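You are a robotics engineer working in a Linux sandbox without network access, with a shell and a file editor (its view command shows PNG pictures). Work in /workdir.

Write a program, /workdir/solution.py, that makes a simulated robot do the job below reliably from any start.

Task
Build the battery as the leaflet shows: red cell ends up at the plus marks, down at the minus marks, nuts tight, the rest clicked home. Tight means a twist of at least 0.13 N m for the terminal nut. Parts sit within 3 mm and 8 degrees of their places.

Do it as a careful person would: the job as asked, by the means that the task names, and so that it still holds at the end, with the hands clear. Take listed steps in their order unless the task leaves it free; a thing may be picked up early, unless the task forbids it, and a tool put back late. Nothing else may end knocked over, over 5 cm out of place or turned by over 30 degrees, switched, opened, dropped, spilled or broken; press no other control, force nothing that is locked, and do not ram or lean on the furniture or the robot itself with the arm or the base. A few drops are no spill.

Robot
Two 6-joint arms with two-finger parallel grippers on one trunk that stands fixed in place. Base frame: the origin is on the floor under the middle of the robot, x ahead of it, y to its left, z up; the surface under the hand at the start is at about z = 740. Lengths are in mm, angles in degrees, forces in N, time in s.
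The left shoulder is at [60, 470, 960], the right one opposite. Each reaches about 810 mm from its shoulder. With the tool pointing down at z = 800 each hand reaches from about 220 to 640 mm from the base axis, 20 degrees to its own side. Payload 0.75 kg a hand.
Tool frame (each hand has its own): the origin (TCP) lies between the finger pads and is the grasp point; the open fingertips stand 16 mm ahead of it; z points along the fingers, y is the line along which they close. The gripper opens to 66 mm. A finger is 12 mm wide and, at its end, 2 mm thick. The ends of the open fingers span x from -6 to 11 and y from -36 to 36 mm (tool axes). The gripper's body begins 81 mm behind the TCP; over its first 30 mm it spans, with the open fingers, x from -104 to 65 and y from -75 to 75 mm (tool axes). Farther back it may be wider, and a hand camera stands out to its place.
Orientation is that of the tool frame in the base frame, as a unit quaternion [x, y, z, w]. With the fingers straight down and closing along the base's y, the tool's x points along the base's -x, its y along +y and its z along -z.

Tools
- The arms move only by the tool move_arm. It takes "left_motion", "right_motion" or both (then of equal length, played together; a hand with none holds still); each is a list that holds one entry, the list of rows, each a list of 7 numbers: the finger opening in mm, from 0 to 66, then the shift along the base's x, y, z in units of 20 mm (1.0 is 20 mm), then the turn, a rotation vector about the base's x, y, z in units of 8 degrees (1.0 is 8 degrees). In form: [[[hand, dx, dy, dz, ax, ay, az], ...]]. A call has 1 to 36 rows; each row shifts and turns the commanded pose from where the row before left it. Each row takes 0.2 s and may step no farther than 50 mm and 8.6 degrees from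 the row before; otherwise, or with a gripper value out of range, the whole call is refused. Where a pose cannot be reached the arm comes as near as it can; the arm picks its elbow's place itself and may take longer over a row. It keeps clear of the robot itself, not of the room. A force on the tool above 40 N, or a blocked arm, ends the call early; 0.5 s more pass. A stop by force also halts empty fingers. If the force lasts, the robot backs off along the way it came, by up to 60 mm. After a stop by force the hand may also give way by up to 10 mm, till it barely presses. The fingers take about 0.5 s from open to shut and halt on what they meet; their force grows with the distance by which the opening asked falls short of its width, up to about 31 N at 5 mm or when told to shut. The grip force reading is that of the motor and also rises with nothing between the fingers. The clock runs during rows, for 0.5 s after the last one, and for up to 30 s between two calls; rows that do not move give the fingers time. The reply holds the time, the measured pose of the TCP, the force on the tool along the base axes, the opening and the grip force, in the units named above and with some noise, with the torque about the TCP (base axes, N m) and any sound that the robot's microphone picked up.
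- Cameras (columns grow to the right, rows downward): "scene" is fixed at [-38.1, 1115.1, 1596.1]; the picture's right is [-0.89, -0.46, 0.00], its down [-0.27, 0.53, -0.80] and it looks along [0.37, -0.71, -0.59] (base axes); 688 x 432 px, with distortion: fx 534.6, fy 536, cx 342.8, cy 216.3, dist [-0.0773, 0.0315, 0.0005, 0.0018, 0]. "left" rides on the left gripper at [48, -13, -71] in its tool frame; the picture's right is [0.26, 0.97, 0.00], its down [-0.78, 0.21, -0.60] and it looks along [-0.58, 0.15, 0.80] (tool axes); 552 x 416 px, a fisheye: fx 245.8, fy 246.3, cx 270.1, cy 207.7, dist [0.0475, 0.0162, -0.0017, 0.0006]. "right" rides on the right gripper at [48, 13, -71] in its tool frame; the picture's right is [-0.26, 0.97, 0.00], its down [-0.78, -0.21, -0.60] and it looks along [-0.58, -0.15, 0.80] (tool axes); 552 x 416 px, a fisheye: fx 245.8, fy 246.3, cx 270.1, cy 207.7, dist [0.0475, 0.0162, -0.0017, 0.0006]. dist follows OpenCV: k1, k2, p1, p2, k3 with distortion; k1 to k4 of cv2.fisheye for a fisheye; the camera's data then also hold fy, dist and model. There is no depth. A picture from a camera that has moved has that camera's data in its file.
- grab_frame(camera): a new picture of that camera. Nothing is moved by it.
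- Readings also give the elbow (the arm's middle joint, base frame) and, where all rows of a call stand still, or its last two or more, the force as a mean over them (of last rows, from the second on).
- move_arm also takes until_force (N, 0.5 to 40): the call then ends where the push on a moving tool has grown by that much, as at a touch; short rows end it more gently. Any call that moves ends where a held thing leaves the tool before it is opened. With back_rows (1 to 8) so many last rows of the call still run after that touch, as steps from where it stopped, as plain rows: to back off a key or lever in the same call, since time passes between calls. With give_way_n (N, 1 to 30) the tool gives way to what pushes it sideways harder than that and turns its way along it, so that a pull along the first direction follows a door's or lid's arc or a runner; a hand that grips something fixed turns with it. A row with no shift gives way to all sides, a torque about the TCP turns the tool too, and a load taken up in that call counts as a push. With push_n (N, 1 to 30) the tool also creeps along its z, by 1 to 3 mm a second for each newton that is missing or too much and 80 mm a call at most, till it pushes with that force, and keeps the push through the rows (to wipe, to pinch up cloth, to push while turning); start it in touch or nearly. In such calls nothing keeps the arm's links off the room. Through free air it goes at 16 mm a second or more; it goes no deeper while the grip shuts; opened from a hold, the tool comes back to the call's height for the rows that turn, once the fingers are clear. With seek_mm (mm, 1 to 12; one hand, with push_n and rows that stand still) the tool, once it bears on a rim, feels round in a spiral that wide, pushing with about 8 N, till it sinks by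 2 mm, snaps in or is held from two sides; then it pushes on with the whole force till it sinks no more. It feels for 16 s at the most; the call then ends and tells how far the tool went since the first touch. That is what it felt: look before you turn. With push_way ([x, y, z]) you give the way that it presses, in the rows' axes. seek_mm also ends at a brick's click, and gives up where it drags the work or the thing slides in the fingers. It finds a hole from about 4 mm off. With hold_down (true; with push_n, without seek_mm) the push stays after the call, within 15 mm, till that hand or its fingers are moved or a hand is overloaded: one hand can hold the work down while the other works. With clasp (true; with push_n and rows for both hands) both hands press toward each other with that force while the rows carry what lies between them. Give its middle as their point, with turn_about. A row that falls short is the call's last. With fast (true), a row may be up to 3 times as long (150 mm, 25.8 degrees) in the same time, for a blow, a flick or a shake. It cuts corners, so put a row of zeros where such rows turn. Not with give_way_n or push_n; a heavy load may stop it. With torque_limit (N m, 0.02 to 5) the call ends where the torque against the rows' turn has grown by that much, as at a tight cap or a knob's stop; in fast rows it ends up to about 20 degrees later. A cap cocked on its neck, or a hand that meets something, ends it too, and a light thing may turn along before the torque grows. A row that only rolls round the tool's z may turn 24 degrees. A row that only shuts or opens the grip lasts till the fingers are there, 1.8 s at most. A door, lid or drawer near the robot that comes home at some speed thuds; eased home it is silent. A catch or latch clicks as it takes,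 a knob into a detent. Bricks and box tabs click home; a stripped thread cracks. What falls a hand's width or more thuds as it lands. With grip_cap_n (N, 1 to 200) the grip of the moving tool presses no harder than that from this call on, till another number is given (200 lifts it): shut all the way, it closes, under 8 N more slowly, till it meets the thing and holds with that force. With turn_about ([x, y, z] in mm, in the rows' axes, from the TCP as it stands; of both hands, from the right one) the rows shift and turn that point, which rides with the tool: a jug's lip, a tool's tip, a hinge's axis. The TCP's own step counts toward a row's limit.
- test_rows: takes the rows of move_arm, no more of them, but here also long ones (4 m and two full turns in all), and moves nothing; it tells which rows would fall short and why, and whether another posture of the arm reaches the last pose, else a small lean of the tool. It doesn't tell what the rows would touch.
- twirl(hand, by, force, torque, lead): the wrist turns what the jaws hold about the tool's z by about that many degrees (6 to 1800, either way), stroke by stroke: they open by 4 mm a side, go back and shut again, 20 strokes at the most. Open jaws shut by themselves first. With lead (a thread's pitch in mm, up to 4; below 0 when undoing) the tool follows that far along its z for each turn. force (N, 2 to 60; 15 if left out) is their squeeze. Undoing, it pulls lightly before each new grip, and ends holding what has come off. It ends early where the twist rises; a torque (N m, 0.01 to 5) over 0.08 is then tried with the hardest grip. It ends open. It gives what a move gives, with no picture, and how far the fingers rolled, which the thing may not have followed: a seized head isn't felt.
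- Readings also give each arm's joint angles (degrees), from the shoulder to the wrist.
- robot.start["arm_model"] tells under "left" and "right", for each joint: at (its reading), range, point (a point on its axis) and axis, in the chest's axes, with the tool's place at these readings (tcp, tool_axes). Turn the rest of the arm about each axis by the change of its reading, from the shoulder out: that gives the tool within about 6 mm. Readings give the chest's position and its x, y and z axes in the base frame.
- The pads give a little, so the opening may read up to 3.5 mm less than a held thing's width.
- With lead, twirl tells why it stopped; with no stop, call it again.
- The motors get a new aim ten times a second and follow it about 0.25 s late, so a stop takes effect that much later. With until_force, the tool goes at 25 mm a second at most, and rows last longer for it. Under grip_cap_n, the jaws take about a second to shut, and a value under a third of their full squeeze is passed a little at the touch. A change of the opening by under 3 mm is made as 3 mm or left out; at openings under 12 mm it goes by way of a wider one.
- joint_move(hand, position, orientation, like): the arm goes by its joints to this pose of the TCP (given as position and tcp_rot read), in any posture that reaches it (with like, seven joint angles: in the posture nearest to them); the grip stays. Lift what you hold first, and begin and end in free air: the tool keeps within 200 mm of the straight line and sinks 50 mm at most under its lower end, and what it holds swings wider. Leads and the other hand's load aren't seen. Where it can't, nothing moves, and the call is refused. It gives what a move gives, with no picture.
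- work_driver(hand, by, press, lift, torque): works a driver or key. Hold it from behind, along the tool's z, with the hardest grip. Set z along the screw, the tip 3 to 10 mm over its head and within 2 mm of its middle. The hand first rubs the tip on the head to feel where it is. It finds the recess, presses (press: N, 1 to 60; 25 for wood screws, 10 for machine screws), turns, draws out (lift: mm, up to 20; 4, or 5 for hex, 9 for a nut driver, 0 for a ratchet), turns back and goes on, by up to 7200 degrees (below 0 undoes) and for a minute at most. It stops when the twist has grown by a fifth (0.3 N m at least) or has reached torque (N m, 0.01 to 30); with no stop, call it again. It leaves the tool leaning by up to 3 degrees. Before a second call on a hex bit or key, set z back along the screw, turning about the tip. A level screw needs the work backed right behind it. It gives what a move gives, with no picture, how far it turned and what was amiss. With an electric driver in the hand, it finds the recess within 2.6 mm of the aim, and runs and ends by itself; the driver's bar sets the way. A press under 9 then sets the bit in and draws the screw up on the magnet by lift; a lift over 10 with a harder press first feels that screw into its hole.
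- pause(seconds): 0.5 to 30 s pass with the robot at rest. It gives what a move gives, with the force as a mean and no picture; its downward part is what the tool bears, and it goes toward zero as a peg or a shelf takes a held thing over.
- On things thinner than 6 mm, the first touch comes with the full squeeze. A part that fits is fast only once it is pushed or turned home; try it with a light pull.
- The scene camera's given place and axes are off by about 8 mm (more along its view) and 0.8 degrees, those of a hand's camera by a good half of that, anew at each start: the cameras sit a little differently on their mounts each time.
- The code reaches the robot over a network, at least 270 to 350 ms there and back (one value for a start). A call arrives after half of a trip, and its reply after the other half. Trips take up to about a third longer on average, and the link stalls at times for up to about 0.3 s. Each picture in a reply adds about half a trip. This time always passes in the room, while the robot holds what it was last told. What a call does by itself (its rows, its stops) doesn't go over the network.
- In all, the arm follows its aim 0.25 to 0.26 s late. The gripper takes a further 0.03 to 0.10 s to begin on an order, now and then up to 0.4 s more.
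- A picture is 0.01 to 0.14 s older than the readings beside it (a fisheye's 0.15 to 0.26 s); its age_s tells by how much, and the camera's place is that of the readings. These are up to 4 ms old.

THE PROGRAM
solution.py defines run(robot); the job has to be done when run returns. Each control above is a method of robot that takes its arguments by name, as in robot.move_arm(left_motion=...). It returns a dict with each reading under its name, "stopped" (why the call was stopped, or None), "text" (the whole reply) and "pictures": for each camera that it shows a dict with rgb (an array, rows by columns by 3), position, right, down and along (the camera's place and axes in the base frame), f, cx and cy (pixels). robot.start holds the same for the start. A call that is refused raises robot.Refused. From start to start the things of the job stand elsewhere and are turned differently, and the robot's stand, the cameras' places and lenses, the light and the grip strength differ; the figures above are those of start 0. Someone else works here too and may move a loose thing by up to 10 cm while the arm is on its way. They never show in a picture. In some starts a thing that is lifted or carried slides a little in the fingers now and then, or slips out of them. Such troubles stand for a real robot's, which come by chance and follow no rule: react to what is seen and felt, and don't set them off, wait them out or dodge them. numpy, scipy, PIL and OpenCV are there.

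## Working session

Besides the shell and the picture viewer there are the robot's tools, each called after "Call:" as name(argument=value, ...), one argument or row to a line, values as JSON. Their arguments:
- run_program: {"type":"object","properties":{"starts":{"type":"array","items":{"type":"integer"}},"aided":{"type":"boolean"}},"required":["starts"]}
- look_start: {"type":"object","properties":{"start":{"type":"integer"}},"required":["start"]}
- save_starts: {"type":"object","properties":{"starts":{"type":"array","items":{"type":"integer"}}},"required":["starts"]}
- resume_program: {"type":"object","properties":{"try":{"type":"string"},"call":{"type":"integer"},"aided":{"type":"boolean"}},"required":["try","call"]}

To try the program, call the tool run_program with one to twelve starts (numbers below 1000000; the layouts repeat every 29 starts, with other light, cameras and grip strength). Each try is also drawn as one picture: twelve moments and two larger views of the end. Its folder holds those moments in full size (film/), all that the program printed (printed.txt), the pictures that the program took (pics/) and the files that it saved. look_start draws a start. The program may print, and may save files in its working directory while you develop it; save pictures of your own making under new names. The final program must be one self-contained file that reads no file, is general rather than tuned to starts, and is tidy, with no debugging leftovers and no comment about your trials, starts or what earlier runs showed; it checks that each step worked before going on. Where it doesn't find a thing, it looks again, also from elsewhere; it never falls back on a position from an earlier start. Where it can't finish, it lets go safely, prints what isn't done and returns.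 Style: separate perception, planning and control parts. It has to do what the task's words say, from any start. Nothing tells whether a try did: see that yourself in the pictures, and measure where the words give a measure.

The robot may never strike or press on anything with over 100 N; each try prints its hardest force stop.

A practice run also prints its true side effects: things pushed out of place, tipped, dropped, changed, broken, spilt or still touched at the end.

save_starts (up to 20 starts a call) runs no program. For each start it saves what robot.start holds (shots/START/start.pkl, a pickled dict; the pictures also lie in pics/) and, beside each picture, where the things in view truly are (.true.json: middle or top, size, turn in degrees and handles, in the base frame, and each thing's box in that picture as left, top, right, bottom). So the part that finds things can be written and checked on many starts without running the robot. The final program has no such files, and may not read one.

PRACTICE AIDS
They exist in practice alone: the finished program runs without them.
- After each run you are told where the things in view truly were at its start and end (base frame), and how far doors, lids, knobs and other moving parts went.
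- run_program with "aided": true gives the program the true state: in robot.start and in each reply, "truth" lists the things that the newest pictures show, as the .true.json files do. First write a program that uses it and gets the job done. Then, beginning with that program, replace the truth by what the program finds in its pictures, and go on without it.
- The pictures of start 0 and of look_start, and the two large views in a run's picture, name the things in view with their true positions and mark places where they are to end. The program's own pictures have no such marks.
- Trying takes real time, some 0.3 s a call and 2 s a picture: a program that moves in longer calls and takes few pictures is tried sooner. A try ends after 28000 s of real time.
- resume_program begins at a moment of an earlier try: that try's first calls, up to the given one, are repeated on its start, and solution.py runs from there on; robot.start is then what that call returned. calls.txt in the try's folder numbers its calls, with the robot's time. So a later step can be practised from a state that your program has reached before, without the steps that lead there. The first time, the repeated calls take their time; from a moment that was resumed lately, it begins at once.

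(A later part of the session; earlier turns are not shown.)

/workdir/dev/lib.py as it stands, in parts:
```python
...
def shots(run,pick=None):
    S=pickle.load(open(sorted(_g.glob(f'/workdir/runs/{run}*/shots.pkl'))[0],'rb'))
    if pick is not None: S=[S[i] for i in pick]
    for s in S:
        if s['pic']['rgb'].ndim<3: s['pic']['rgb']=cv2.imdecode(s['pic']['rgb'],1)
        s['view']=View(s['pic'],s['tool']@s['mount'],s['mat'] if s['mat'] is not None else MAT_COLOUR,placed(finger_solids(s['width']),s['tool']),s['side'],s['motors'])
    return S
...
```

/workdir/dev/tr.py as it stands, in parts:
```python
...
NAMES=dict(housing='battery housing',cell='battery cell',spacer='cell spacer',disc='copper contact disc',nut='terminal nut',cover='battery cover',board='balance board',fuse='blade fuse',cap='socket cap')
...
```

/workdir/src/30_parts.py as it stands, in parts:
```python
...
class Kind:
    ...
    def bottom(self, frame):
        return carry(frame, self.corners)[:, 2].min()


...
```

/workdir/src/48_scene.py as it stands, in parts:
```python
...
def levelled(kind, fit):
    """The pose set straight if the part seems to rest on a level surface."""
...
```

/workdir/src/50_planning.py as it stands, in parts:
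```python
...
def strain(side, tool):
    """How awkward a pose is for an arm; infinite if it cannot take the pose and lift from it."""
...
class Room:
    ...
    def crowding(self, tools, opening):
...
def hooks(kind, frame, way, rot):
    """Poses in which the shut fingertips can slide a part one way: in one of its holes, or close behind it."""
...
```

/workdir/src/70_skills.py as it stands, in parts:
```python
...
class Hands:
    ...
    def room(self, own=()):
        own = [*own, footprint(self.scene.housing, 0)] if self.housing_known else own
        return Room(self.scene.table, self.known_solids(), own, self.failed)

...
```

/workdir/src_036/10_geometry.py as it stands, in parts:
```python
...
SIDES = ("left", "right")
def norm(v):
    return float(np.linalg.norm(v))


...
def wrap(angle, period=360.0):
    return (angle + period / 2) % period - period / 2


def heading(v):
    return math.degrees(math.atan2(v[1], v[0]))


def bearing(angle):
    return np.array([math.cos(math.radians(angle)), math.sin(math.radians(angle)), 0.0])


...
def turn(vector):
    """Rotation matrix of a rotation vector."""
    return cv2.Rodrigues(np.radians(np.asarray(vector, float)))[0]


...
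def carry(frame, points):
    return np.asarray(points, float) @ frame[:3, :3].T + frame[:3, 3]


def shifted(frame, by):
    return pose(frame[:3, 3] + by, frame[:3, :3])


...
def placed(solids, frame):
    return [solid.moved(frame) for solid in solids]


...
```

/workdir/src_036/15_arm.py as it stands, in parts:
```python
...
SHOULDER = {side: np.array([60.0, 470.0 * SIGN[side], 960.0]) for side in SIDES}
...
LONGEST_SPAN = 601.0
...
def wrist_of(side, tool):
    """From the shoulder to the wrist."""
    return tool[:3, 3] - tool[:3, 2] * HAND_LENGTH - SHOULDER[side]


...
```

```bash
cd /workdir; cat src/30_parts.py src/60_arm_control.py
```

```text
# ======================================================================================
# PERCEPTION 3: the parts' shapes. A part's frame lies in the middle of its underside as
# it is fitted; the housing's x points to the socket
# ======================================================================================

DECK = 44.0
ROWS = (-74.75, -49.0, -20.3, 5.4)
HOLES = [(x, y) for x in ROWS for y in (-12.85, 12.85)]
STUDS = (-61.85, -7.45)
STUD_TOP = 92.0
BLOCK_MIDDLE = sum(STUDS) / 2
FUSE_SLOT, BOARD_SLOT, SOCKET, SOCKET_TOP = 37.65, 58.45, 79.55, 55.2

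HOUSING_SOLIDS = [Solid.box((-91, 91), (-27.5, 27.5), (0, DECK - 1)),
                  Solid.box((SOCKET - 4.4, SOCKET + 4.4), (-10, 10), (DECK, SOCKET_TOP)),
                  *(Solid.rod(x, 0, 4.5, (DECK, 63)) for x in STUDS),
                  *(Solid.rod(x, 0, 2.6, (63, STUD_TOP)) for x in STUDS)]
SPACER_LIPS = [Solid.box((end * 51.5, end * 53.5), (-25, 25), (7, 13)) for end in (-1, 1)]
DISC_SOLIDS = [Solid.rod(0, 0, 22.5, (0, 2)), Solid.rod(0, 0, 7.6, (2, 11))]
NUT_SOLIDS = [Solid.rod(0, 0, 9.5, (4, 14)), Solid.rod(0, 0, 6.5, (0, 4))]
FUSE_SOLIDS = [Solid.box((-4.5, 4.5), (-14.5, 14.5), (0, 21.3)), Solid.box((-0.5, 0.5), (-12.5, 12.5), (-12.6, 0))]


def housing_shape(eye):
    edges = frame_edges((-91, 91), (-27.5, 27.5), DECK, "any", 5)
    for x, y in HOLES:
        edges += ring_edges(np.array([x, y, DECK - 0.8]), 10.97, "hole", 20)
    edges += frame_edges((FUSE_SLOT - 1.6, FUSE_SLOT + 1.6), (-12.95, 12.95), DECK - 0.8, "hole", 2.5)
    edges += frame_edges((BOARD_SLOT - 4.3, BOARD_SLOT + 4.3), (-16.4, 16.4), DECK - 0.8, "hole", 2.5)
    edges += box_edges(eye, (SOCKET - 4.4, SOCKET + 4.4), (-9.95, 9.95), (DECK, SOCKET_TOP), "amber", "bright")
    for x, y in itertools.product((-91, 91), (-27.5, 27.5)):
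        edges += line_edges([x, y, 4], [x, y, DECK], [np.sign(x), np.sign(y), 0], "any", 5)
    return edges.unhidden(eye, HOUSING_SOLIDS)


def cell_shape(eye):
    steep = unit(eye - 35 * EZ)[2]
    red = "warm" if steep < -0.6 else "red"
    edges = rod_sides(eye, 0, 0, 10.5, (8, 56), "teal?" if abs(steep) > 0.7 else "teal", 3)
    edges += rod_sides(eye, 0, 0, 10.5, (59, 69.5), red) + rod_rim(eye, 69.4 * EZ, 10.5, 1, red, 20)
    edges += rod_rim(eye, 0.4 * EZ, 10.5, -1, "teal?" if steep < -0.3 else "teal", 18)
    band = ring_edges(58.3 * EZ, 10.5, red, 20)
    edges += Edges(band.points, band.along, -EZ, red)[(unit(eye - band.points) * band.across).sum(1) > 0.12]
    if unit(eye - 70 * EZ)[2] > 0.3:
        edges += ring_edges(70.2 * EZ, 4.1, "red", 12, inward=True)
    if unit(eye)[2] < -0.3:
        edges += ring_edges(0 * EZ, 9.0, "pale", 20)
    return edges


def spacer_shape(eye):
    edges = box_edges(eye, (-56, 56), (-27.5, 27.5), (0, 7), "yellow", spacing=4)
    for x, y in HOLES:
        edges += bore_edges(eye, x - BLOCK_MIDDLE, y, 11.1, (0, 7), "yellow", 14)
    return edges.unhidden(eye, SPACER_LIPS, 0.6)


def disc_shape(eye):
    edges = rod_edges(eye, 22.5, (0, 2), "orange", 36) + rod_edges(eye, 7.6, (2, 11), "dark?", 20)
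    return edges.unhidden(eye, DISC_SOLIDS)


def nut_shape(eye):
    edges = rod_edges(eye, 9.5, (4, 14), "yellow?", 24, "bright?")
    edges += rod_sides(eye, 0, 0, 6.5, (0, 4), "any") + rod_rim(eye, 0 * EZ, 6.5, -1, "any", 16, "any")
    for z, up, radius in ((14, 1, 2.55), (0, -1, 3.0)):
        if unit(eye - z * EZ)[2] * up > 0.3:
            edges += ring_edges(z * EZ, radius, "hole?", 10)
    return edges.unhidden(eye, NUT_SOLIDS)


def cover_shape(eye):
    return box_edges(eye, (-56, 56), (-27.5, 27.5), (0, 30), "blue", spacing=3)


def fuse_shape(eye):
    edges = box_edges(eye, (-4.5, 4.5), (-14.4, 14.4), (0, 21.3), "orange", spacing=1.5)
    for ys in ((-12.5, -4.5), (4.5, 12.5)):
        blade = box_edges(eye, (-0.5, 0.5), ys, (-12.6, 0), "steel?", spacing=1.5)
        edges += blade[blade.points[:, 2] < -1.5]
    return edges.unhidden(eye, FUSE_SOLIDS[:1])


def board_shape(eye):
    edges = box_edges(eye, (-3.75, 3.75), (-15.8, 15.8), (0.2, 41.9), "green?", spacing=1.5)
    if unit(eye - 42 * EZ)[2] > 0.3:
        for y in (-10.5, -3.5, 3.5, 10.5):
            edges += frame_edges((-1.85, 1.85), (y - 1.85, y + 1.85), 42.15, "bright", 1.2)
    return edges


def loose_board_shape(eye):
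    """A standing board has its foot in a holder."""
    edges = board_shape(eye)
    edges.kinds = np.where(edges.kinds == "green?", "green", edges.kinds)
    if unit(eye - 42 * EZ)[2] > 0.3:
        edges.kinds = np.where(edges.points[:, 2] > 36, edges.kinds, "any")
        return edges[edges.points[:, 2] > 20]
    return edges


def cap_shape(eye):
    return box_edges(eye, (-7.3, 7.3), (-12.8, 12.8), (0, 15.9), "red", spacing=1.5)


Mark = collections.namedtuple("Mark", "colour least most height")
Pinch = collections.namedtuple("Pinch", "point axis width leans cost")
STEEP, ANY_LEAN = range(-60, 61, 10), range(-180, 180, 15)
UPRIGHT, UPSIDE_DOWN, ON_FACE, ON_EDGE = np.eye(3), turn(EX * 180), turn(EY * 90), turn(EX * 90)


class Kind:
    """A kind of part.

    marks are its blobs as seen from afar (areas in mm2). rests are the ways in which it may be
    found, the usual one first, each with the cost of putting it down that way. A pinch is a place
    where the fingers can take it, the axis along which they close and the angles by which the hand
    may lean about that axis.
    """

    def __init__(self, name, shape, solids, marks, rests, pinches, is_round=False, tilts=False, held_shape=None):
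        self.name, self.shape, self.held_shape, self.solids, self.marks = name, shape, held_shape or shape, solids, marks
        self.pinches, self.is_round, self.tilts = pinches, is_round, tilts
        self.corners = np.vstack([solid.corners for solid in solids])
        self.middle = (self.corners.min(0) + self.corners.max(0)) / 2
        self.radius = np.linalg.norm(self.corners - self.middle, axis=1).max()
        self.is_long = self.radius > 50
        self.twins = [flat_pose((0, 0, 0), yaw) for yaw in range(0, 360, 15 if is_round else 180)]
        self.rests = [(pose([*(-rot @ self.middle)[:2], -(self.corners @ rot[2]).min()], rot), cost)
                      for rot, cost in rests]

    def bottom(self, frame):
        return carry(frame, self.corners)[:, 2].min()


def pinches_along(xs, z, leans):
    return [Pinch((x, 0, z), EY, 55, leans, abs(x) * 0.04) for x in xs]


HOUSING = Kind("housing", housing_shape, HOUSING_SOLIDS, [Mark("slate", 3000, 22000, 30)], [(UPRIGHT, 0)],
               pinches_along((0, 20), 24, STEEP)
               + [Pinch(bearing(way + 90) * 5 + [STUDS[1], 0, 54], bearing(way), 9, (30, 42, 54), 2) for way in range(0, 360, 15)])
HOUSING.twins = HOUSING.twins[:1]
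CELL = Kind("cell", cell_shape, [Solid.rod(0, 0, 10.5, (0, 70))],
            [Mark("red", 200, 700, 70), Mark("teal", 600, 1700, 12)], [(UPRIGHT, 0), (UPSIDE_DOWN, 0), (ON_FACE, 20)],
            [Pinch((0, 0, 61), EY, 21, range(-90, 91, 15), 0), Pinch((0, 0, 9), EY, 21, range(90, 271, 15), 0)],
            is_round=True)
SPACER = Kind("spacer", spacer_shape, [Solid.box((-56, 56), (-27.5, 27.5), (0, 7)), *SPACER_LIPS],
              [Mark("yellow", 1500, 7000, 12)], [(UPRIGHT, 0)], pinches_along((-40, -20, 0, 20, 40), 5, STEEP), tilts=True)
DISC = Kind("disc", disc_shape, DISC_SOLIDS, [Mark("orange", 750, 2000, 4)], [(UPRIGHT, 0)],
            [Pinch((0, 0, 8), EY, 15, STEEP, 0)], is_round=True, tilts=True)
NUT = Kind("nut", nut_shape, NUT_SOLIDS, [Mark("yellow", 170, 560, 12)], [(UPRIGHT, 0), (UPSIDE_DOWN, 6), (ON_FACE, 6)],
           [Pinch((0, 0, 9), EY, 19, ANY_LEAN, 0)], is_round=True)
COVER = Kind("cover", cover_shape, [Solid.box((-56, 56), (-27.5, 27.5), (0, 30))], [Mark("blue", 3500, 11000, 24)],
             [(UPRIGHT, 0)], pinches_along((-40, -20, 0, 20, 40), 16, STEEP))
FUSE = Kind("fuse", fuse_shape, FUSE_SOLIDS, [Mark("orange", 330, 900, 6)], [(ON_FACE, 0), (UPRIGHT, math.inf)],
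            [Pinch((0, 0, 13), EY, 29, [*range(-135, 136, 15), -50, -40, 40, 50], 0)])
BOARD = Kind("board", loose_board_shape, [Solid.box((-3.9, 3.9), (-16, 16), (0, 42))], [Mark("green", 120, 1400, 32)],
             [(UPRIGHT, 20), (ON_FACE, 0)], [Pinch((0, 0, 35), EX, 7.8, STEEP, 0), Pinch((0, 0, 33), EY, 32, ANY_LEAN, 1)],
             held_shape=board_shape)
CAP = Kind("cap", cap_shape, [Solid.box((-7.5, 7.5), (-13, 13), (0, 16))], [Mark("red", 200, 800, 11)], [(UPRIGHT, 0)],
           [Pinch((0, 0, 10), EY, 26, STEEP, 0), Pinch((0, 0, 10), EX, 15, STEEP, 0.5)])
LOOSE_KINDS = (CELL, SPACER, DISC, NUT, COVER, FUSE, BOARD, CAP)


class Seat:
    """A part's place in the housing.

    The part first meets the rest when it is travel above that place, and it is safely in below caught.
    It is let go release above it, by a hand that leans most_lean at the most. Some parts have to be
    pushed until they click.
    """

    def __init__(self, name, kind, at, travel, caught, rot=UPRIGHT, release=0, most_lean=46, clicks=False):
        self.name, self.kind, self.pose = name, kind, pose(at, rot)
        self.travel, self.caught, self.release = travel, caught, release
        self.most_lean, self.clicks = most_lean, clicks


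FUSE_SEAT = Seat("fuse", FUSE, (FUSE_SLOT, 0, DECK), 12.6, 8.5, most_lean=56, clicks=True)
SEATS = [
    *(Seat("plus cell", CELL, (x, y, 4), DECK - 4, 25, release=14) for x, y in HOLES if x in ROWS[0::2]),
    *(Seat("minus cell", CELL, (x, y, 74), DECK - 4, 25, UPSIDE_DOWN, 14) for x, y in HOLES if x in ROWS[1::2]),
    Seat("spacer", SPACER, (BLOCK_MIDDLE, 0, 64), STUD_TOP - 64, 16),
    *(Seat("disc", DISC, (x, 0, 74), STUD_TOP - 74, 11) for x in STUDS),
    *(Seat("nut", NUT, (x, 0, 85), STUD_TOP - 85, 7.8, most_lean=4) for x in STUDS),
    Seat("cover", COVER, (BLOCK_MIDDLE, 0, 72), 27, 6, clicks=True),
    FUSE_SEAT,
    Seat("board", BOARD, (BOARD_SLOT, 0, 26), DECK - 26, 11.5, clicks=True),
    Seat("cap", CAP, (SOCKET, 0, DECK), SOCKET_TOP - DECK, 7, clicks=True),
]


# ======================================================================================
# CONTROL 1: the arms
# ======================================================================================

ROW_SHIFT, ROW_TURN, MOST_ROWS = 20.0, 8.0, 36
JOINT_STIFFNESS = np.array([0.75, 4.6, 4.0, 1.4, 0.65, 0.18])  # N m a degree

Load = collections.namedtuple("Load", "kind pose width")


def give_of(side, q):
    """How far each joint's command lies from its reading at rest (sag), and the friction around that."""
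    load = max(0.0, (norm(arm_frames(side, q)[1][3, :2] - SHOULDER[side][:2]) - 110) / 285)
    return np.array([0, -load, -0.38, 0, -0.1, 0]), np.array([0.24, 0.2 + 0.34 * load, 0.36, 0.12, 0.1, 0.16])


def strain_for(side, q, force, point):
    """How far each joint's command must lie beyond the joint for a point of the tool to exert a force."""
    tool, points, axes = arm_frames(side, q)
    return np.cross(axes, carry(tool, point) - points) @ force / 1000 / JOINT_STIFFNESS


class Trouble(Exception):
    """A step did not work."""


class Arm:
    """One arm. Poses given to it and taken from it are true ones: the motors' offsets are allowed for.

    Each joint rests short of its command by its sag and, against the way it last went, by its friction.
    The commanded pose (aim) is adrift after a call that was stopped or that moved the hand by itself.
    """

    def __init__(self, rig, side):
        self.rig, self.side = rig, side
        self.mount, self.mat = nominal_mount(side), None
        self.offsets, self.bias, self.strain = np.zeros(6), np.zeros(6), np.zeros(6)
        self.opening, self.load, self.parked, self.adrift = OPEN, None, False, True
        self.read(rig.reply)
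        self.aim = self.reading

    def read(self, reply):
        def value(name):
            return np.array(reply[f"{self.side}_{name}"], float)

        self.reading = pose(value("position"), Rotation.from_quat(value("tcp_rot")).as_matrix())
        flip = -SIGN[self.side]
        self.told = value("joint angles")
        told = self.told[[0, 1, 3, 4, 5, 6]] * [flip, 1, 1, flip, 1, flip]
        solved = joints_for(self.side, self.reading, told)
        self.motors = told if np.abs(solved - told).max() > 1.5 else solved
        self.width = float(value("grip_width"))
        self.force = value("mean force" if f"{self.side}_mean force" in reply else "force")
        self.moment = value("moment")

    @property
    def joints(self):
        return self.motors + self.offsets

    @property
    def tool(self):
        return forward(self.side, self.joints)

    @property
    def outline(self):
        """Points of the hand and its load, in the tool's frame."""
        points = hand_points(round(self.width))
        return np.vstack([points, carry(self.load.pose, self.load.kind.corners)]) if self.load else points

    @property
    def hold(self):
        return Hold(inverse(self.load.pose), self.load.width + 1, 0)

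    def load_solids(self):
        return placed(self.load.kind.solids, self.tool @ self.load.pose) if self.load else []

    def lead(self):
        """By how much each joint's command lies beyond its reading, less the sag and the strain."""
        commanded = joints_for(self.side, self.aim, self.motors)
        return commanded - self.motors - give_of(self.side, self.joints)[0] - self.bias - self.strain

    def commands(self, path, exact, strain):
        """Commanded poses that make the joints follow a path in spite of sag and friction.

        The motors ignore a very short last step, so an exact path ends with a swing of the
        command that stays within the shoulder's friction.
        """
        last, aims = self.joints, []
        way = np.clip(self.lead() / give_of(self.side, last)[1], -1, 1)
        for q, extra in zip(path, np.linspace(self.strain, strain, len(path) + 1)[1:]):
            moving = np.abs(q - last) > 0.05
            way, last = np.where(moving, np.sign(q - last), way), np.where(moving, q, last)
            sag, friction = give_of(self.side, q)
            aims.append(q - self.offsets + sag + self.bias + way * friction + extra)
        if exact:
            aims.insert(-1, aims[-1] - np.eye(6)[1] * math.copysign(2 * friction[1], way[1]))
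            aims.insert(-2, aims[-1])
        return [forward(self.side, q) for q in aims]

    def rows(self, poses, still):
        """Rows through these poses. The robot rounds each shift to 0.1 mm, so they are rounded beforehand."""
        rows, last = [], self.aim
        for frame in poses:
            shift, spin = gap(last, frame)
            count = max(1, math.ceil(norm(shift) / 49), math.ceil(norm(spin) / 8.5))
            steps = np.diff(np.round(np.linspace(last[:3, 3], frame[:3, 3], count + 1), 1), axis=0)
            rows += [[self.opening, *(step / ROW_SHIFT), *(spin / count / ROW_TURN)] for step in steps]
            last = frame
        return np.array(rows + [[self.opening] + [0] * 6] * still, float)

    def lose_aim(self):
        self.aim, self.strain, self.adrift = self.reading, np.zeros(6), True

    def send(self, poses, still=0, **options):
        """Plays the commanded poses; tells whether they all ran."""
        rows = self.rows(poses, still)
        calls = math.ceil(len(rows) / MOST_ROWS)
        for part in np.array_split(rows, calls):
            reply = self.rig.call("move_arm", **{f"{self.side}_motion": [part.tolist()]}, **options)
            if reply["stopped"] or "out of reach" in reply["text"]:
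                self.lose_aim()
                return False
        self.aim = poses[-1] if poses else self.aim
        return True

    def follow(self, path, free=True, still=0, force=(0, 0, 0), point=TIP, **options):
        """Goes along a joint path, by its end exerting a force. In free air it learns from where it comes to rest."""
        strain = strain_for(self.side, path[-1], np.array(force, float), point)
        aims = self.commands(path, free, strain)
        self.strain, self.parked = strain, False
        done = self.send(aims, still, **options)
        if done and free and not self.adrift:
            lead, friction = self.lead(), give_of(self.side, self.joints)[1]
            self.bias = np.clip(self.bias + lead - np.clip(lead, -friction, friction), -1, 1)
        return done

    def line_to(self, target, step=30.0):
        return straight_path(self.side, self.joints, target, step)

    def bear(self, force, point=TIP, rows=6):
        """Stays where it is and brings its downward push to so many newtons."""
        return self.follow([self.joints] * rows, False, 2, -force * EZ, point)

    def settle(self, target, within=0.7, point=TIP, way=-EZ, tries=3):
        """Goes straight to a pose in free air, and puts a point of the tool exactly on its line along way."""
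        across = np.eye(3) - 0.8 * np.outer(way, way)
        for _ in range(tries):
            tool = self.tool
            off, spin = carry(target, point) - carry(tool, point), gap(tool, target)[1]
            if norm(across @ off) < within and norm(spin) < 0.3 + within:
                break
            if not self.follow(self.line_to(target, 20)):
                raise Trouble(f"the {self.side} hand was stopped")

    def grip(self, opening):
        self.opening = float(np.clip(opening, 0, OPEN))
        self.send([], 1)
        return self.width

    def look(self, blinds=True):
        picture = self.rig.robot.grab_frame(camera=self.side)["pictures"][self.side]
        mat = mat_colour(picture["rgb"])
        if mat is not None:
            self.mat = mat if self.mat is None else 0.7 * self.mat + 0.3 * mat
        tool = self.tool
        return View(picture, tool @ self.mount, MAT_COLOUR if self.mat is None else self.mat,
                    placed(finger_solids(self.width), tool) if blinds else (), self.side, self.motors)

    def sync(self):
        """Makes the commanded pose a known one again; the hand must be in free air."""
        frame = within_reach(self.side, forward(self.side, self.motors + give_of(self.side, self.joints)[0]))
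        self.rig.call("joint_move", hand=self.side, position=frame[:3, 3].tolist(),
                      orientation=Rotation.from_matrix(frame[:3, :3]).as_quat().tolist(), like=self.told.tolist())
        self.aim, self.adrift = frame, False

    def find_camera(self):
        shots = []
        for opening in (22, 45, OPEN):
            self.opening = opening
            self.send([], 3)
            shots.append((self.look(), self.width))
        mount = find_mount(self.side, shots)
        if mount is not None:
            self.mount = mount
        return mount is not None


class Rig:
    """The robot with its two arms, its last reply and the number of clicks heard."""

    def __init__(self, robot):
        self.robot, self.reply, self.clicks = robot, robot.start, 0
        self.arms = {side: Arm(self, side) for side in SIDES}

    def call(self, name, **arguments):
        try:
            self.reply = getattr(self.robot, name)(**arguments)
        except self.robot.Refused as refusal:
            raise Trouble(f"the robot refused: {refusal}") from refusal
        self.clicks += bool(re.search(r"heard:.*(click|snap)", self.reply["text"]))
        for arm in self.arms.values():
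            arm.read(self.reply)
        return self.reply
```

```bash
cd /workdir/dev; cat > t_pull2.py <<'EOF'
from tr import *
import gzip
def st(run,n): return pickle.load(gzip.open(f'/workdir/runs/{run}/state_{n}.pkl.gz'))
run,n,si,kind='039_start14',848,214,COVER
job=st(run,n); S=pickle.load(open(f'/workdir/runs/{run}/shots.pkl','rb')); F=S[si]['fits'][-1][2]
frame=levelled(kind,Fit(F,VIEW_SPREAD)); frame=shifted(frame,max(TABLE-kind.bottom(frame),0)*EZ)
h=job.hands; room=h.room(placed(kind.solids,frame))
print(frame, heading(frame[:3,0]), LONGEST_SPAN)
for side in SIDES:
    outward = heading(carry(frame, kind.middle) - SHOULDER[side])
    print(side,'outward',outward, 'dist',norm((carry(frame, kind.middle) - SHOULDER[side])[:2]))
    for angle in range(0,360,30):
        way=bearing(outward+angle); out=[]
        for lean in (0,20,30,37,43,49,55,61):
            best=None
            for roll in range(0,360,90):
                rot=turn(EZ * outward) @ turn(-EY * lean) @ DOWN @ turn(EZ * roll)
                t=hooks(kind,frame,way,rot)[0]
                sp=max(norm(wrist_of(side, t) + lift * EZ) for lift in (0, 35))
                r=(strain(side,t),room.crowding([t],0)[0],sp,roll)
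                if best is None or (r[0]+r[1],r[2])<(best[0]+best[1],best[2]): best=r
            out.append('%d:%.0f/%.0f/%.0f/%d'%(lean,*best))
        print(angle,*out)
EOF
python t_pull2.py; cat ../src/25_hand.py ../src/15_arm.py
```

```text
[[  -0.27   -0.96    0.    694.34]
 [   0.96   -0.27    0.   -155.98]
 [  -0.      0.      1.    741.1 ]
 [   0.      0.      0.      1.  ]] 105.41177602974126 601.0
left outward -44.61985588711955 dist 891.2022382404193
0 0:inf/0/815/180 20:inf/0/743/180 30:inf/0/708/180 37:inf/0/687/180 43:inf/0/671/180 49:inf/inf/657/180 55:inf/inf/647/180 61:inf/inf/638/180
30 0:inf/0/848/180 20:inf/0/775/180 30:inf/0/743/180 37:inf/0/721/180 43:inf/0/705/180 49:inf/inf/693/180 55:inf/0/681/270 61:inf/inf/672/180
60 0:inf/0/869/180 20:inf/0/796/180 30:inf/0/762/180 37:inf/0/741/180 43:inf/0/725/180 49:inf/inf/711/180 55:inf/inf/700/180 61:inf/inf/691/180
90 0:inf/0/890/180 20:inf/0/816/180 30:inf/0/782/180 37:inf/0/760/180 43:inf/0/744/180 49:inf/inf/730/180 55:inf/inf/718/180 61:inf/inf/709/180
120 0:inf/0/929/180 20:inf/0/853/180 30:inf/0/820/180 37:inf/0/800/180 43:inf/1/782/180 49:inf/inf/767/180 55:inf/inf/755/180 61:inf/inf/745/180
150 0:inf/0/952/180 20:inf/0/887/180 30:inf/0/854/180 37:inf/0/837/0 43:inf/0/826/90 49:inf/0/824/90 55:inf/0/828/90 61:inf/inf/829/180
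180 0:inf/0/965/90 20:inf/0/899/180 30:inf/0/868/270 37:inf/0/851/0 43:inf/0/841/90 49:inf/0/897/0 55:inf/0/900/0 61:inf/inf/889/0
210 0:inf/0/933/180 20:inf/0/865/180 30:inf/0/833/270 37:inf/0/815/0 43:inf/0/803/270 49:inf/1/842/0 55:inf/0/844/0 61:inf/inf/820/180
240 0:inf/0/912/180 20:inf/0/841/180 30:inf/0/808/180 37:inf/0/791/180 43:inf/0/774/180 49:inf/0/765/0 55:inf/0/763/270 61:inf/inf/759/180
270 0:inf/0/890/180 20:inf/0/817/180 30:inf/0/783/180 37:inf/0/762/180 43:inf/0/746/180 49:inf/inf/732/180 55:inf/inf/720/180 61:inf/inf/711/180
300 0:inf/0/854/180 20:inf/0/780/180 30:inf/0/745/180 37:inf/0/725/180 43:inf/0/710/180 49:inf/inf/695/180 55:inf/inf/684/180 61:inf/inf/675/180
330 0:inf/0/829/180 20:inf/2/757/180 30:inf/3/724/180 37:inf/3/703/180 43:inf/2/686/180 49:inf/inf/674/180 55:inf/inf/662/180 61:inf/inf/654/180
right outward 26.336883765490924 dist 707.8125281620777
0 0:inf/0/664/180 20:inf/0/594/180 30:1/0/566/0 37:1/0/544/0 43:2/0/527/0 49:inf/inf/510/180 55:inf/inf/499/180 61:inf/inf/491/180
30 0:inf/0/660/180 20:3/0/596/0 30:1/0/561/90 37:1/0/541/0 43:2/0/524/0 49:inf/inf/505/180 55:inf/inf/496/180 61:inf/inf/488/180
60 0:inf/0/672/180 20:inf/0/599/180 30:2/0/571/0 37:1/0/549/0 43:2/0/533/0 49:inf/inf/514/180 55:inf/inf/504/180 61:4/inf/496/270
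90 0:inf/0/709/180 20:inf/0/635/180 30:inf/0/601/180 37:6/0/586/0 43:6/0/569/0 49:6/0/553/90 55:inf/inf/540/180 61:7/inf/532/180
120 0:inf/0/740/180 20:inf/0/674/180 30:inf/0/642/180 37:inf/0/625/0 43:inf/0/610/90 49:inf/0/596/90 55:inf/0/589/90 61:inf/inf/582/180
150 0:inf/0/746/180 20:inf/0/679/180 30:inf/0/646/180 37:inf/0/631/0 43:inf/0/621/180 49:inf/inf/620/180 55:inf/0/688/90 61:inf/inf/670/180
180 0:inf/0/750/180 20:inf/0/684/180 30:inf/0/651/180 37:inf/0/635/0 43:inf/0/628/180 49:inf/inf/626/180 55:inf/0/701/0 61:inf/inf/681/180
210 0:inf/0/755/180 20:inf/0/691/180 30:inf/0/659/180 37:inf/0/643/0 43:inf/0/634/180 49:inf/inf/634/180 55:inf/1/687/270 61:inf/inf/668/180
240 0:inf/0/746/180 20:inf/0/674/180 30:inf/0/641/180 37:inf/0/623/180 43:inf/1/607/180 49:inf/0/596/270 55:inf/0/592/270 61:inf/inf/583/270
270 0:inf/0/709/180 20:inf/0/636/180 30:inf/0/602/180 37:2/0/586/0 43:2/0/570/0 49:3/0/555/0 55:inf/inf/540/180 61:4/inf/532/180
300 0:inf/0/677/180 20:inf/2/606/180 30:2/1/578/0 37:1/0/556/0 43:1/0/539/0 49:inf/inf/521/180 55:inf/inf/510/180 61:3/inf/502/180
330 0:inf/0/668/180 20:inf/0/597/180 30:1/0/569/0 37:1/0/546/270 43:2/0/532/0 49:inf/inf/514/180 55:inf/inf/503/180 61:inf/inf/495/180
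# ======================================================================================
# PERCEPTION 2: the gripper and where its camera sits
# ======================================================================================

OPEN = 66.0
TIP = np.array([3.7, 0.0, 16.0])

# Corners of one finger in the tool frame: x, distance outward from the gripping face, z
FINGER_BLADE = [(-1.2, 0, 16), (8.6, 0, 16), (-1.2, 2.3, 16), (8.6, 2.3, 16), (17, 4, -25), (17, 20, -25),
                (-16, 20, -25), (-26, 6.5, -52), (-26, 28, -52)]
FINGER_ROOT = [(17, 4, -25), (17, 20, -25), (27, 5, -42), (27, 27, -42), (27, 7, -55), (27, 28, -55),
               (-26, 6.5, -52), (-26, 28, -52), (-20, 8, -81), (20, 8, -81), (-20, 34, -81), (20, 34, -81)]
# The finger rail, the two cameras and the wrist, as spans in x, y and z
HAND_BOXES = [((-25, 25), (-75, 75), (-111, -81)), ((-104, -25), (-22, 22), (-125, -81)),
              ((20, 65), (-30, 30), (-95, -62)), ((-35, 35), (-40, 40), (-215, -111))]
HAND_BODY = [Solid.box(*spans) for spans in HAND_BOXES]
BODY_CORNERS = np.vstack([solid.corners for solid in HAND_BODY])


def nominal_mount(side):
    """The camera's pose in the tool frame, as the robot reports it."""
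    s = SIGN[side]
    u, _, v = np.linalg.svd([[0.256 * s, -0.7757, -0.5769], [0.9667, 0.2055 * s, 0.1528 * s], [0, -0.5968, 0.8024]])
    return pose([48.0, -12.8 * s, -70.9], u @ v)


@functools.cache
def one_finger(sign):
    return [Solid.hull([(x, sign * out, z) for x, out, z in part]) for part in (FINGER_BLADE, FINGER_ROOT)]


def finger_solids(width):
    return [solid for sign in (-1, 1) for solid in placed(one_finger(sign), pose(sign * width / 2 * EY))]


@functools.cache
def hand_points(width):
    """Points all over the fingers and on the front and sides of the hand's body."""
    points = []
    for sign, back in itertools.product((-1, 1), (0, 5, 11, 19, 29, 41, 55, 68)):
        xs = (-1.2 - 0.365 * back, 8.6 + 0.2 * back + 0.4 * max(back - 41, 0) * (back < 60) + 5 * (back > 60))
        inner, outer = 0.1 * back, min(2.3 + 0.43 * back, 28)
        points += [(x, sign * (width / 2 + out), 16 - back) for out in (inner, outer)
                   for x in np.linspace(*xs, 3 + back // 25)]
    for xs, ys, zs in HAND_BOXES:
        front = itertools.product(*(np.linspace(*span, 2 + int(span[1] - span[0]) // 20) for span in (xs, ys)))
        points += [(x, y, zs[1]) for x, y in front] + list(itertools.product(xs, ys, (zs[0], sum(zs) / 2)))
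    return np.array(points, float)


def finger_shape(width):
    edges = Edges()
    for s in (-1, 1):
        y = s * width / 2
        edges += line_edges([-1.15, y, 16], [-23.4, y + s * 6.2, -45], [-1, -0.5 * s, 0], "dark", 3)
        edges += line_edges([0, y, 16], [7.5, y, 16], [0, -0.5 * s, 1], "dark", 1)
        edges += line_edges([8.62, y + s * 2.25, 16], [16.82, y + s * 19.96, -25], [1, 0.3 * s, 0.3], "dark", 2.3)
    return lambda eye: edges


def find_mount(side, shots):
    """The camera's true pose in the tool frame, from (view, opening) pairs of the empty hand; None on failure."""
    sights = [(view, finger_shape(width)) for view, width in shots]
    for view, _ in sights:
        view.eye, view.blinds = nominal_mount(side), []
    shifts = grid(1.5, 12 * EX, 10 * EY, 15 * EZ)
    fits = [fit_pose(sights, scan(view, shape, [pose()], shifts)[1], [6, 6, 6, 0.4, 0.4, 0.4], pose(), (10, 6, 3, 2))
            for view, shape in sights]
    best = max(fits, key=lambda fit: fit.support)
    return inverse(best.pose) @ nominal_mount(side) if best.good(0.6) else None


# ======================================================================================
# GEOMETRY: the arm. Joints: waist, shoulder, elbow, forearm roll, wrist pitch, wrist roll
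# ======================================================================================

SIGN = {"left": 1, "right": -1}
SHOULDER = {side: np.array([60.0, 470.0 * SIGN[side], 960.0]) for side in SIDES}
UPPER_ARM, FOREARM, HAND_LENGTH, ELBOW_OFFSET = 305.9, 300.0, 199.7, 11.24
LONGEST_SPAN = 601.0
JOINT_LOW = np.array([-175.0, -104.0, 2.0, -175.0, -105.0, -175.0])
JOINT_HIGH = np.array([175.0, 70.0, 178.0, 175.0, 126.0, 175.0])


def arm_frames(side, q):
    """Pose of the tool, and a point on and the direction of each joint's axis."""
    rot = turn(EZ * q[0])
    elbow = SHOULDER[side] + rot @ turn(EY * (q[1] + ELBOW_OFFSET)) @ EZ * UPPER_ARM
    hinge = rot @ EY
    rot = rot @ turn(EY * (q[1] + q[2]))
    wrist, forearm = elbow + rot @ EZ * FOREARM, rot @ EZ
    rot = rot @ turn(EZ * q[3])
    pitch = rot @ EY
    rot = rot @ turn(EY * q[4]) @ turn(EZ * q[5])
    points = np.array([SHOULDER[side], SHOULDER[side], elbow, wrist, wrist, wrist])
    return pose(wrist + rot @ EZ * HAND_LENGTH, rot), points, np.array([EZ, hinge, hinge, forearm, pitch, rot @ EZ])


def forward(side, q):
    return arm_frames(side, q)[0]


def jacobian(side, q):
    """Shift of the TCP and turn of the tool for one degree of each joint."""
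    tool, points, axes = arm_frames(side, q)
    return np.vstack([np.radians(np.cross(axes, tool[:3, 3] - points)).T, axes.T])


def wrist_of(side, tool):
    """From the shoulder to the wrist."""
    return tool[:3, 3] - tool[:3, 2] * HAND_LENGTH - SHOULDER[side]


def within_reach(side, tool):
    """The pose itself, or drawn level toward the shoulder until the arm can take it."""
    wrist = wrist_of(side, tool)
    excess = norm(wrist[:2]) - math.sqrt(LONGEST_SPAN**2 - wrist[2]**2)
    return shifted(tool, -max(excess, 0) * bearing(heading(wrist)))


def joints_for(side, tool, near=None):
    """Joint angles for a tool pose, with the elbow up and, if given, nearest to other angles."""
    wrist = wrist_of(side, tool)
    span = np.clip(norm(wrist), 50, UPPER_ARM + FOREARM - 1e-3)
    upper = math.degrees(math.atan2(math.hypot(wrist[0], wrist[1]), wrist[2])
                         - math.acos((UPPER_ARM**2 + span**2 - FOREARM**2) / (2 * UPPER_ARM * span)))
    bend = math.degrees(math.acos((span**2 - UPPER_ARM**2 - FOREARM**2) / (2 * UPPER_ARM * FOREARM)))
    rest = (turn(EZ * heading(wrist)) @ turn(EY * (upper + bend))).T @ tool[:3, :3]
    q = np.array([heading(wrist), upper - ELBOW_OFFSET, bend + ELBOW_OFFSET, heading(rest[:2, 2]),
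                  math.degrees(math.acos(np.clip(rest[2, 2], -1, 1))), heading([-rest[2, 0], rest[2, 1]])])
    if near is not None:
        flipped = q * [1, 1, 1, 1, -1, 1] + [0, 0, 0, 180, 0, 180]
        q = min((near + wrap(option - near) for option in (q, flipped)), key=lambda option: norm(option - near))
    return q


def within_limits(q, margin):
    return bool(((q > JOINT_LOW + margin) & (q < JOINT_HIGH - margin)).all())


def eased(count):
    """Shares of a way for about so many rows, the last of them ever shorter."""
    steps = np.cumsum([1.0] * (count - 1) + ([0.6, 0.3, 0.1] if count > 1 else [1.0]))
    return steps / steps[-1]


def straight_path(side, q, target, step=30.0):
    """Joint angles along the straight way of the tool to a pose."""
    start, path = forward(side, q), []
    shift, spin = gap(start, target)
    count = max(1, math.ceil(norm(shift) / step), math.ceil(norm(spin) / 7.0))
    for share in eased(count):
        q = joints_for(side, within_reach(side, blend(start, target, share)), q)
        path.append(q)
    return path


def joint_path(side, q, goal, step=40.0):
    """Joint angles along the straight way in joint space, close enough for one row each."""
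    fine = [forward(side, q + (goal - q) * share) for share in np.linspace(0, 1, 9)]
    gaps = [gap(a, b) for a, b in zip(fine, fine[1:])]
    count = math.ceil(8 * max(max(norm(shift) / step, norm(spin) / 7.5) for shift, spin in gaps) + 1e-6)
    return [q + (goal - q) * share for share in eased(count)]
```

```bash
cd /workdir/dev; cat ed.py; cat ../src/10_geometry.py | sed -n 1,156p; cat > t_far.py <<'EOF'
from tr import *
import json,glob
for s in range(29):
    T={}
    for f in glob.glob(f'/workdir/shots/{s}/pics/*.true.json'):
        for t in json.load(open(f)): T[t['name']+str(np.round(t['centre'] if 'centre' in t else t.get('middle')))]=t
    print(s,[(t['name'][-6:],np.round(t['centre'][:2]).tolist(),t['yaw']) for t in T.values() if any(n in t['name'] for n in NAMES.values()) and min(norm((np.array(t['centre'])-SHOULDER[q])[:2]) for q in SIDES)>640 and 'holder' not in t['name']])
EOF
python t_far.py
```

```text
def sub(f,a,b,n=1):
    import glob
    f=glob.glob('/workdir/src/'+f+'*')[0] if not f.startswith('/') else f
    s=open(f).read(); assert s.count(a)>=1,(f,a); assert n!=1 or s.count(a)==1,('many',f,a); open(f,'w').write(s.replace(a,b))
def fn(f,name,new):
    """replace a function or method (by its def line) with new text"""
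    import glob,re
    f=glob.glob('/workdir/src/'+f+'*')[0]; L=open(f).read().split('\n')
    i=[k for k,l in enumerate(L) if re.match(r'\s*(def|class) %s\b'%name,l)]; assert len(i)==1,(name,i); i=i[0]
    ind=len(L[i])-len(L[i].lstrip()); j=i+1
    while j<len(L) and (not L[j].strip() or len(L[j])-len(L[j].lstrip())>ind): j+=1
    while not L[j-1].strip(): j-=1
    open(f,'w').write('\n'.join(L[:i]+new.strip('\n').split('\n')+L[j:]))
# ======================================================================================
# GEOMETRY: poses are 4 x 4 matrices, lengths are in mm, angles in degrees
# ======================================================================================

TABLE = 740.0
EX, EY, EZ = np.eye(3)
DOWN = np.diag([-1.0, 1.0, -1.0])
SIDES = ("left", "right")


def norm(v):
    return float(np.linalg.norm(v))


def unit(v):
    v = np.asarray(v, float)
    return v / np.maximum(np.linalg.norm(v, axis=-1, keepdims=True), 1e-12)


def wrap(angle, period=360.0):
    return (angle + period / 2) % period - period / 2


def heading(v):
    return math.degrees(math.atan2(v[1], v[0]))


def bearing(angle):
    return np.array([math.cos(math.radians(angle)), math.sin(math.radians(angle)), 0.0])


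def angle_between(a, b):
    return math.degrees(math.acos(np.clip(unit(a) @ unit(b), -1, 1)))


def turn(vector):
    """Rotation matrix of a rotation vector."""
    return cv2.Rodrigues(np.radians(np.asarray(vector, float)))[0]


def turn_vector(rot):
    return Rotation.from_matrix(rot).as_rotvec(degrees=True)


def turn_onto(a, b):
    """The smallest rotation that takes direction a to direction b."""
    axis = np.cross(unit(a), unit(b))
    return turn(unit(axis if norm(axis) > 1e-9 else np.cross(a, [0.3, 0.5, 0.8])) * angle_between(a, b))


def pose(at=(0, 0, 0), rot=None):
    frame = np.eye(4)
    frame[:3, 3] = at
    if rot is not None:
        frame[:3, :3] = rot
    return frame


def flat_pose(at, yaw):
    return pose(at, turn(EZ * yaw))


def inverse(frame):
    return pose(-frame[:3, :3].T @ frame[:3, 3], frame[:3, :3].T)


def carry(frame, points):
    return np.asarray(points, float) @ frame[:3, :3].T + frame[:3, 3]


def shifted(frame, by):
    return pose(frame[:3, 3] + by, frame[:3, :3])


def turned_about(frame, rot, point):
    return pose(point + rot @ (frame[:3, 3] - point), rot @ frame[:3, :3])


def gap(a, b):
    """Shift and turn, in the outer frame, that take pose a to pose b."""
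    return b[:3, 3] - a[:3, 3], turn_vector(b[:3, :3] @ a[:3, :3].T)


def offset_of(frame, reference):
    """Three shifts and three turns of a pose, in the frame of another."""
    offset = inverse(reference) @ frame
    return np.r_[offset[:3, 3], turn_vector(offset[:3, :3])]


def blend(a, b, share):
    shift, spin = gap(a, b)
    return pose(a[:3, 3] + shift * share, turn(spin * share) @ a[:3, :3])


def nudge(step):
    """Small pose from three shifts and three turns."""
    return pose(step[:3], turn(step[3:]))


class Solid:
    """A convex body: the points p with normals @ p <= offsets."""

    def __init__(self, normals, offsets, corners):
        self.normals, self.offsets, self.corners = normals, offsets, corners
        self.middle = corners.mean(0)
        self.radius = np.linalg.norm(corners - self.middle, axis=1).max()

    @classmethod
    def hull(cls, corners):
        corners = np.asarray(corners, float)
        planes = np.unique(np.round(ConvexHull(corners).equations, 5), axis=0)
        return cls(planes[:, :3], -planes[:, 3], corners)

    @classmethod
    def box(cls, xs, ys, zs):
        return cls.hull(list(itertools.product(xs, ys, zs)))

    @classmethod
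    def rod(cls, x, y, radius, zs):
        return cls.hull([bearing(a) * radius + [x, y, z] for a in range(0, 360, 30) for z in zs])

    def moved(self, frame):
        normals = self.normals @ frame[:3, :3].T
        return Solid(normals, self.offsets + normals @ frame[:3, 3], carry(frame, self.corners))

    def distance(self, points):
        """Lower bound of the distance of each point; negative inside."""
        return (points @ self.normals.T - self.offsets).max(-1)

    def hides(self, eye, points, margin):
        """Which points have this body, grown by margin, between them and the eye."""
        room = self.offsets + margin - self.normals @ eye
        rate = (points - eye) @ self.normals.T
        rate = np.where(np.abs(rate) < 1e-9, 1e-9, rate)
        hit = room / rate
        enter = np.where(rate < 0, hit, 0.0).max(1)
        leave = np.where(rate > 0, hit, 1.0).min(1)
        return enter < np.minimum(leave, 1.0)


def placed(solids, frame):
    return [solid.moved(frame) for solid in solids]


def distance_to(solids, points):
    return np.min([solid.distance(points) for solid in solids] + [np.full(len(points), 1e3)], 0)


def spread_about(frame, point, shifts, turns):
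    """Covariance of a pose in its own frame, from deviations along the outer axes and about a point."""
    swing = np.eye(6)
    swing[:3, 3:] = np.radians(np.cross(np.eye(3), frame[:3, 3] - point)).T
    swing = np.kron(np.eye(2), frame[:3, :3].T) @ swing
    return swing @ np.diag(np.r_[shifts, turns]**2.0) @ swing.T

Traceback (most recent call last):
  File "/workdir/dev/t_far.py", line 6, in <module>
    for t in json.load(open(f)): T[t['name']+str(np.round(t['centre'] if 'centre' in t else t.get('middle')))]=t
                                   ~^^^^^^^^
TypeError: string indices must be integers, not 'str'
```

```bash
cd /workdir/dev; ls ../shots | tr '\n' ' '; head -c 700 ../shots/14/pics/*scene*.true.json; cat lib.py
```

```text
0 1 10 11 12 13 14 15 16 17 18 19 2 20 21 22 23 24 25 26 27 28 3 4 5 6 7 8 9 {"time_s": 0.0, "things": [{"name": "battery housing", "centre": [349.0, 144.0, 786.0], "size": [182.0, 55.0, 92.0], "yaw": 99.0, "tilt": 0, "foot_top_z": [740.0, 832.0], "box": [392, 183, 445, 273]}, {"name": "battery cell", "centre": [418.0, 548.0, 775.0], "size": [21.0, 21.0, 70.0], "yaw": -27.0, "tilt": 0, "foot_top_z": [740.0, 810.0], "box": [256, 344, 275, 381]}, {"name": "battery cell", "centre": [447.0, 394.0, 779.0], "size": [21.0, 21.0, 70.0], "yaw": -89.0, "tilt": 0, "foot_top_z": [744.0, 814.0], "box": [300, 269, 314, 300]}, {"name": "battery cell", "centre": [288.0, 313.0, 775.0], "size": [21.0, 21.0, 70.0], "yaw": 118.0, "tilt": 0, "foot_top_z": [740.0, 810.0], "box": [404, 276"""all of src/ in one namespace, for development"""
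import glob as _g, pickle, json, time, sys
for _f in sorted(_g.glob('/workdir/src/*.py')):
    exec(compile(open(_f).read(),_f,'exec'))
np.set_printoptions(precision=2,suppress=True,linewidth=170)
def read_pose(o,h): return pose(o[h+'_position'],Rotation.from_quat(o[h+'_tcp_rot']).as_matrix())
def pic_pose(p):
    u,_,v=np.linalg.svd(np.column_stack([p['right'],p['down'],p['along']])); return pose(p['position'],u@v)
def draw(view,sets,scale=2,crop=None,gamma=.8):
    im=(255*np.clip(view.rgb/255,0,1)**gamma).astype(np.uint8)
    im=cv2.resize(im,None,fx=scale,fy=scale,interpolation=cv2.INTER_CUBIC)
    for uv,col in sets:
        for u in uv:
            if np.isfinite(u).all() and abs(u).max()<5000: cv2.circle(im,tuple(int(round(x)) for x in ((u+.5)*scale-.5)*8),9,col,-1,cv2.LINE_AA,3)
    if crop is not None:
        x0,y0,x1,y1=[int(c*scale) for c in crop]; im=im[max(y0,0):y1,max(x0,0):x1]
    return im
def sheet(ims,cols=2,out='/workdir/tmp/a.png'):
    h=max(i.shape[0] for i in ims); w=max(i.shape[1] for i in ims)
    W=np.zeros((h*((len(ims)+cols-1)//cols),w*min(cols,len(ims)),3),np.uint8)
    for k,i in enumerate(ims): W[k//cols*h:k//cols*h+i.shape[0],k%cols*w:k%cols*w+i.shape[1]]=i
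    cv2.imwrite(out,W[...,::-1])
PAL=[(220,0,0),(0,150,0),(0,0,230),(200,140,0),(170,0,200),(0,160,170),(90,90,90)]
def plot(series,w=320,h=300,title='',bold=None):
    """series: list of (x,y)"""
    im=np.full((h,w,3),255,np.uint8)
    X=np.concatenate([s[0] for s in series]); Y=np.concatenate([s[1] for s in series])
    x0,x1,y0,y1=np.nanmin(X),np.nanmax(X)+1e-6,np.nanmin(Y),np.nanmax(Y)+1e-6
    f=lambda x,y:(int(35+(x-x0)/(x1-x0)*(w-45)),int(h-20-(y-y0)/(y1-y0)*(h-40)))
    def ticks(a,b):
        st=min([s for s in (.1,.2,.5,1,2,5,10,20,50,100,200,500) if (b-a)/s<8] or [1000]); return np.arange(np.ceil(a/st)*st,b,st)
    for t in ticks(x0,x1): cv2.line(im,f(t,y0),f(t,y1),(220,220,220)); cv2.putText(im,'%g'%round(t,2),(f(t,y0)[0]-8,h-5),0,.38,(0,0,0))
    for t in ticks(y0,y1): cv2.line(im,f(x0,t),f(x1,t),(220,220,220)); cv2.putText(im,'%g'%round(t,2),(2,f(x0,t)[1]+4),0,.38,(0,0,0))
    for k,(x,y) in enumerate(series):
        P=[f(a,b) for a,b in zip(x,y) if np.isfinite(a+b)]
        cv2.polylines(im,[np.array(P)],False,PAL[k%7],2 if k==bold else 1,cv2.LINE_AA)
        for p in P: cv2.circle(im,p,2 if k==bold else 1,PAL[k%7],-1)
    cv2.putText(im,title,(40,12),0,.45,(0,0,0)); return im
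def shots(run,pick=None):
    S=pickle.load(open(sorted(_g.glob(f'/workdir/runs/{run}*/shots.pkl'))[0],'rb'))
    if pick is not None: S=[S[i] for i in pick]
    for s in S:
        if s['pic']['rgb'].ndim<3: s['pic']['rgb']=cv2.imdecode(s['pic']['rgb'],1)
        s['view']=View(s['pic'],s['tool']@s['mount'],s['mat'] if s['mat'] is not None else MAT_COLOUR,placed(finger_solids(s['width']),s['tool']),s['side'],s['motors'])
    return S
def label(im,t):
    im=im.copy(); cv2.putText(im,str(t),(4,14),0,.5,(255,0,255),1,cv2.LINE_AA); return im
def gallery(run,pick,cols=3,scale=1.1,crop=None):
    S=shots(run); I=[i for i,s in enumerate(S) if (i in pick if not isinstance(pick,str) else any(p in s['tag'] for p in pick.split('|')))]
    sheet([label(draw(S[i]['view'],[],scale,crop,1),'%d %s'%(i,S[i]['tag'])) for i in I],cols)
```

```bash
cd /workdir/dev; cat > t_far.py <<'EOF'
from tr import *
import json,glob
for s in range(29):
    T={}
    for f in glob.glob(f'/workdir/shots/{s}/pics/*.true.json'):
        for t in json.load(open(f))['things']: T[t['name']+str(np.round(t['centre']))]=t
    d=lambda t:min(norm((np.array(t['centre'])-SHOULDER[q])[:2]) for q in SIDES)
    print(s,[(t['name'][-6:],np.round(t['centre'][:2]).astype(int).tolist(),round(wrap(t['yaw']-heading(np.array(t['centre'])-SHOULDER['left' if t['centre'][1]>0 else 'right']),180)),round(d(t))) for t in T.values() if t['name'] in NAMES.values() and d(t)>610])
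EOF
python t_far.py
```

```text
0 [(' cover', [583, 112], 56, 634)]
1 [('ousing', [603, 107], 20, 653), ('y cell', [713, 290], -5, 677), ('y cell', [613, 203], 62, 614), ('t disc', [711, -344], 42, 663), ('t disc', [512, -15], -83, 641), (' cover', [655, -87], 21, 708)]
2 [('ousing', [583, -94], -26, 644), ('y cell', [684, 342], 48, 637)]
3 [('ousing', [499, -34], -34, 619), ('spacer', [704, 239], 42, 684), (' cover', [702, -494], 47, 642)]
4 [('ousing', [587, 79], -33, 656)]
5 [('spacer', [664, 344], -26, 617), ('t disc', [565, 45], -43, 660), (' cover', [654, -307], 63, 616)]
6 [('ousing', [580, 41], 68, 674), ('t disc', [604, -137], -17, 638), (' cover', [732, -303], -45, 692)]
7 [('ousing', [560, 75], 65, 637), (' cover', [593, -77], 51, 662)]
8 [('ousing', [475, 4], 57, 624), ('spacer', [582, 121], -45, 628), (' cover', [594, -162], 85, 616)]
9 [('ousing', [612, 57], -77, 689), ('t disc', [456, -4], -15, 612), (' cover', [648, -270], -80, 621)]
10 [('y cell', [622, 178], -52, 633), ('spacer', [619, 24], -58, 715)]
11 [('ousing', [562, 14], -50, 678)]
12 [('al nut', [485, 10], 82, 626), (' cover', [739, -232], -35, 720)]
13 [('t disc', [686, -263], -42, 659), ('t disc', [597, 52], -29, 681)]
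14 [('spacer', [602, 88], 68, 663), (' cover', [689, -164], 78, 699)]
15 [(' cover', [535, 47], -68, 636)]
16 [('ousing', [567, 33], -6, 669), (' cover', [636, -220], 70, 628)]
17 [('ousing', [526, -2], 28, 660)]
18 [('spacer', [668, 250], -65, 647), (' cover', [687, -190], -22, 687)]
19 [('y cell', [506, -17], -7, 636), ('spacer', [603, 34], -75, 696), (' cover', [598, -118], 88, 643)]
20 [('y cell', [595, 43], -6, 685), (' cover', [609, -35], -21, 700)]
21 [('ousing', [570, -20], -88, 680), ('y cell', [691, 327], -17, 647), ('y cell', [582, 117], -23, 630), (' cover', [733, -428], 47, 674)]
22 [('spacer', [689, 288], -7, 655), (' cover', [587, -22], 50, 692)]
23 [('ousing', [555, -2], -36, 681), (' cover', [679, -253], -61, 656)]
24 [('spacer', [646, 87], -49, 700), ('t disc', [517, -36], 67, 630), ('t disc', [731, -292], 47, 694), (' cover', [640, -226], 68, 629)]
25 [('y cell', [602, 119], -62, 646), ('y cell', [572, 75], -10, 647), ('t disc', [498, -9], -31, 636)]
26 [(' cover', [590, 51], -31, 676)]
27 [('ousing', [595, 161], 79, 618), ('t disc', [634, -193], 49, 637), (' cover', [653, -70], 63, 715)]
28 [('t disc', [723, -280], -84, 690)]
```

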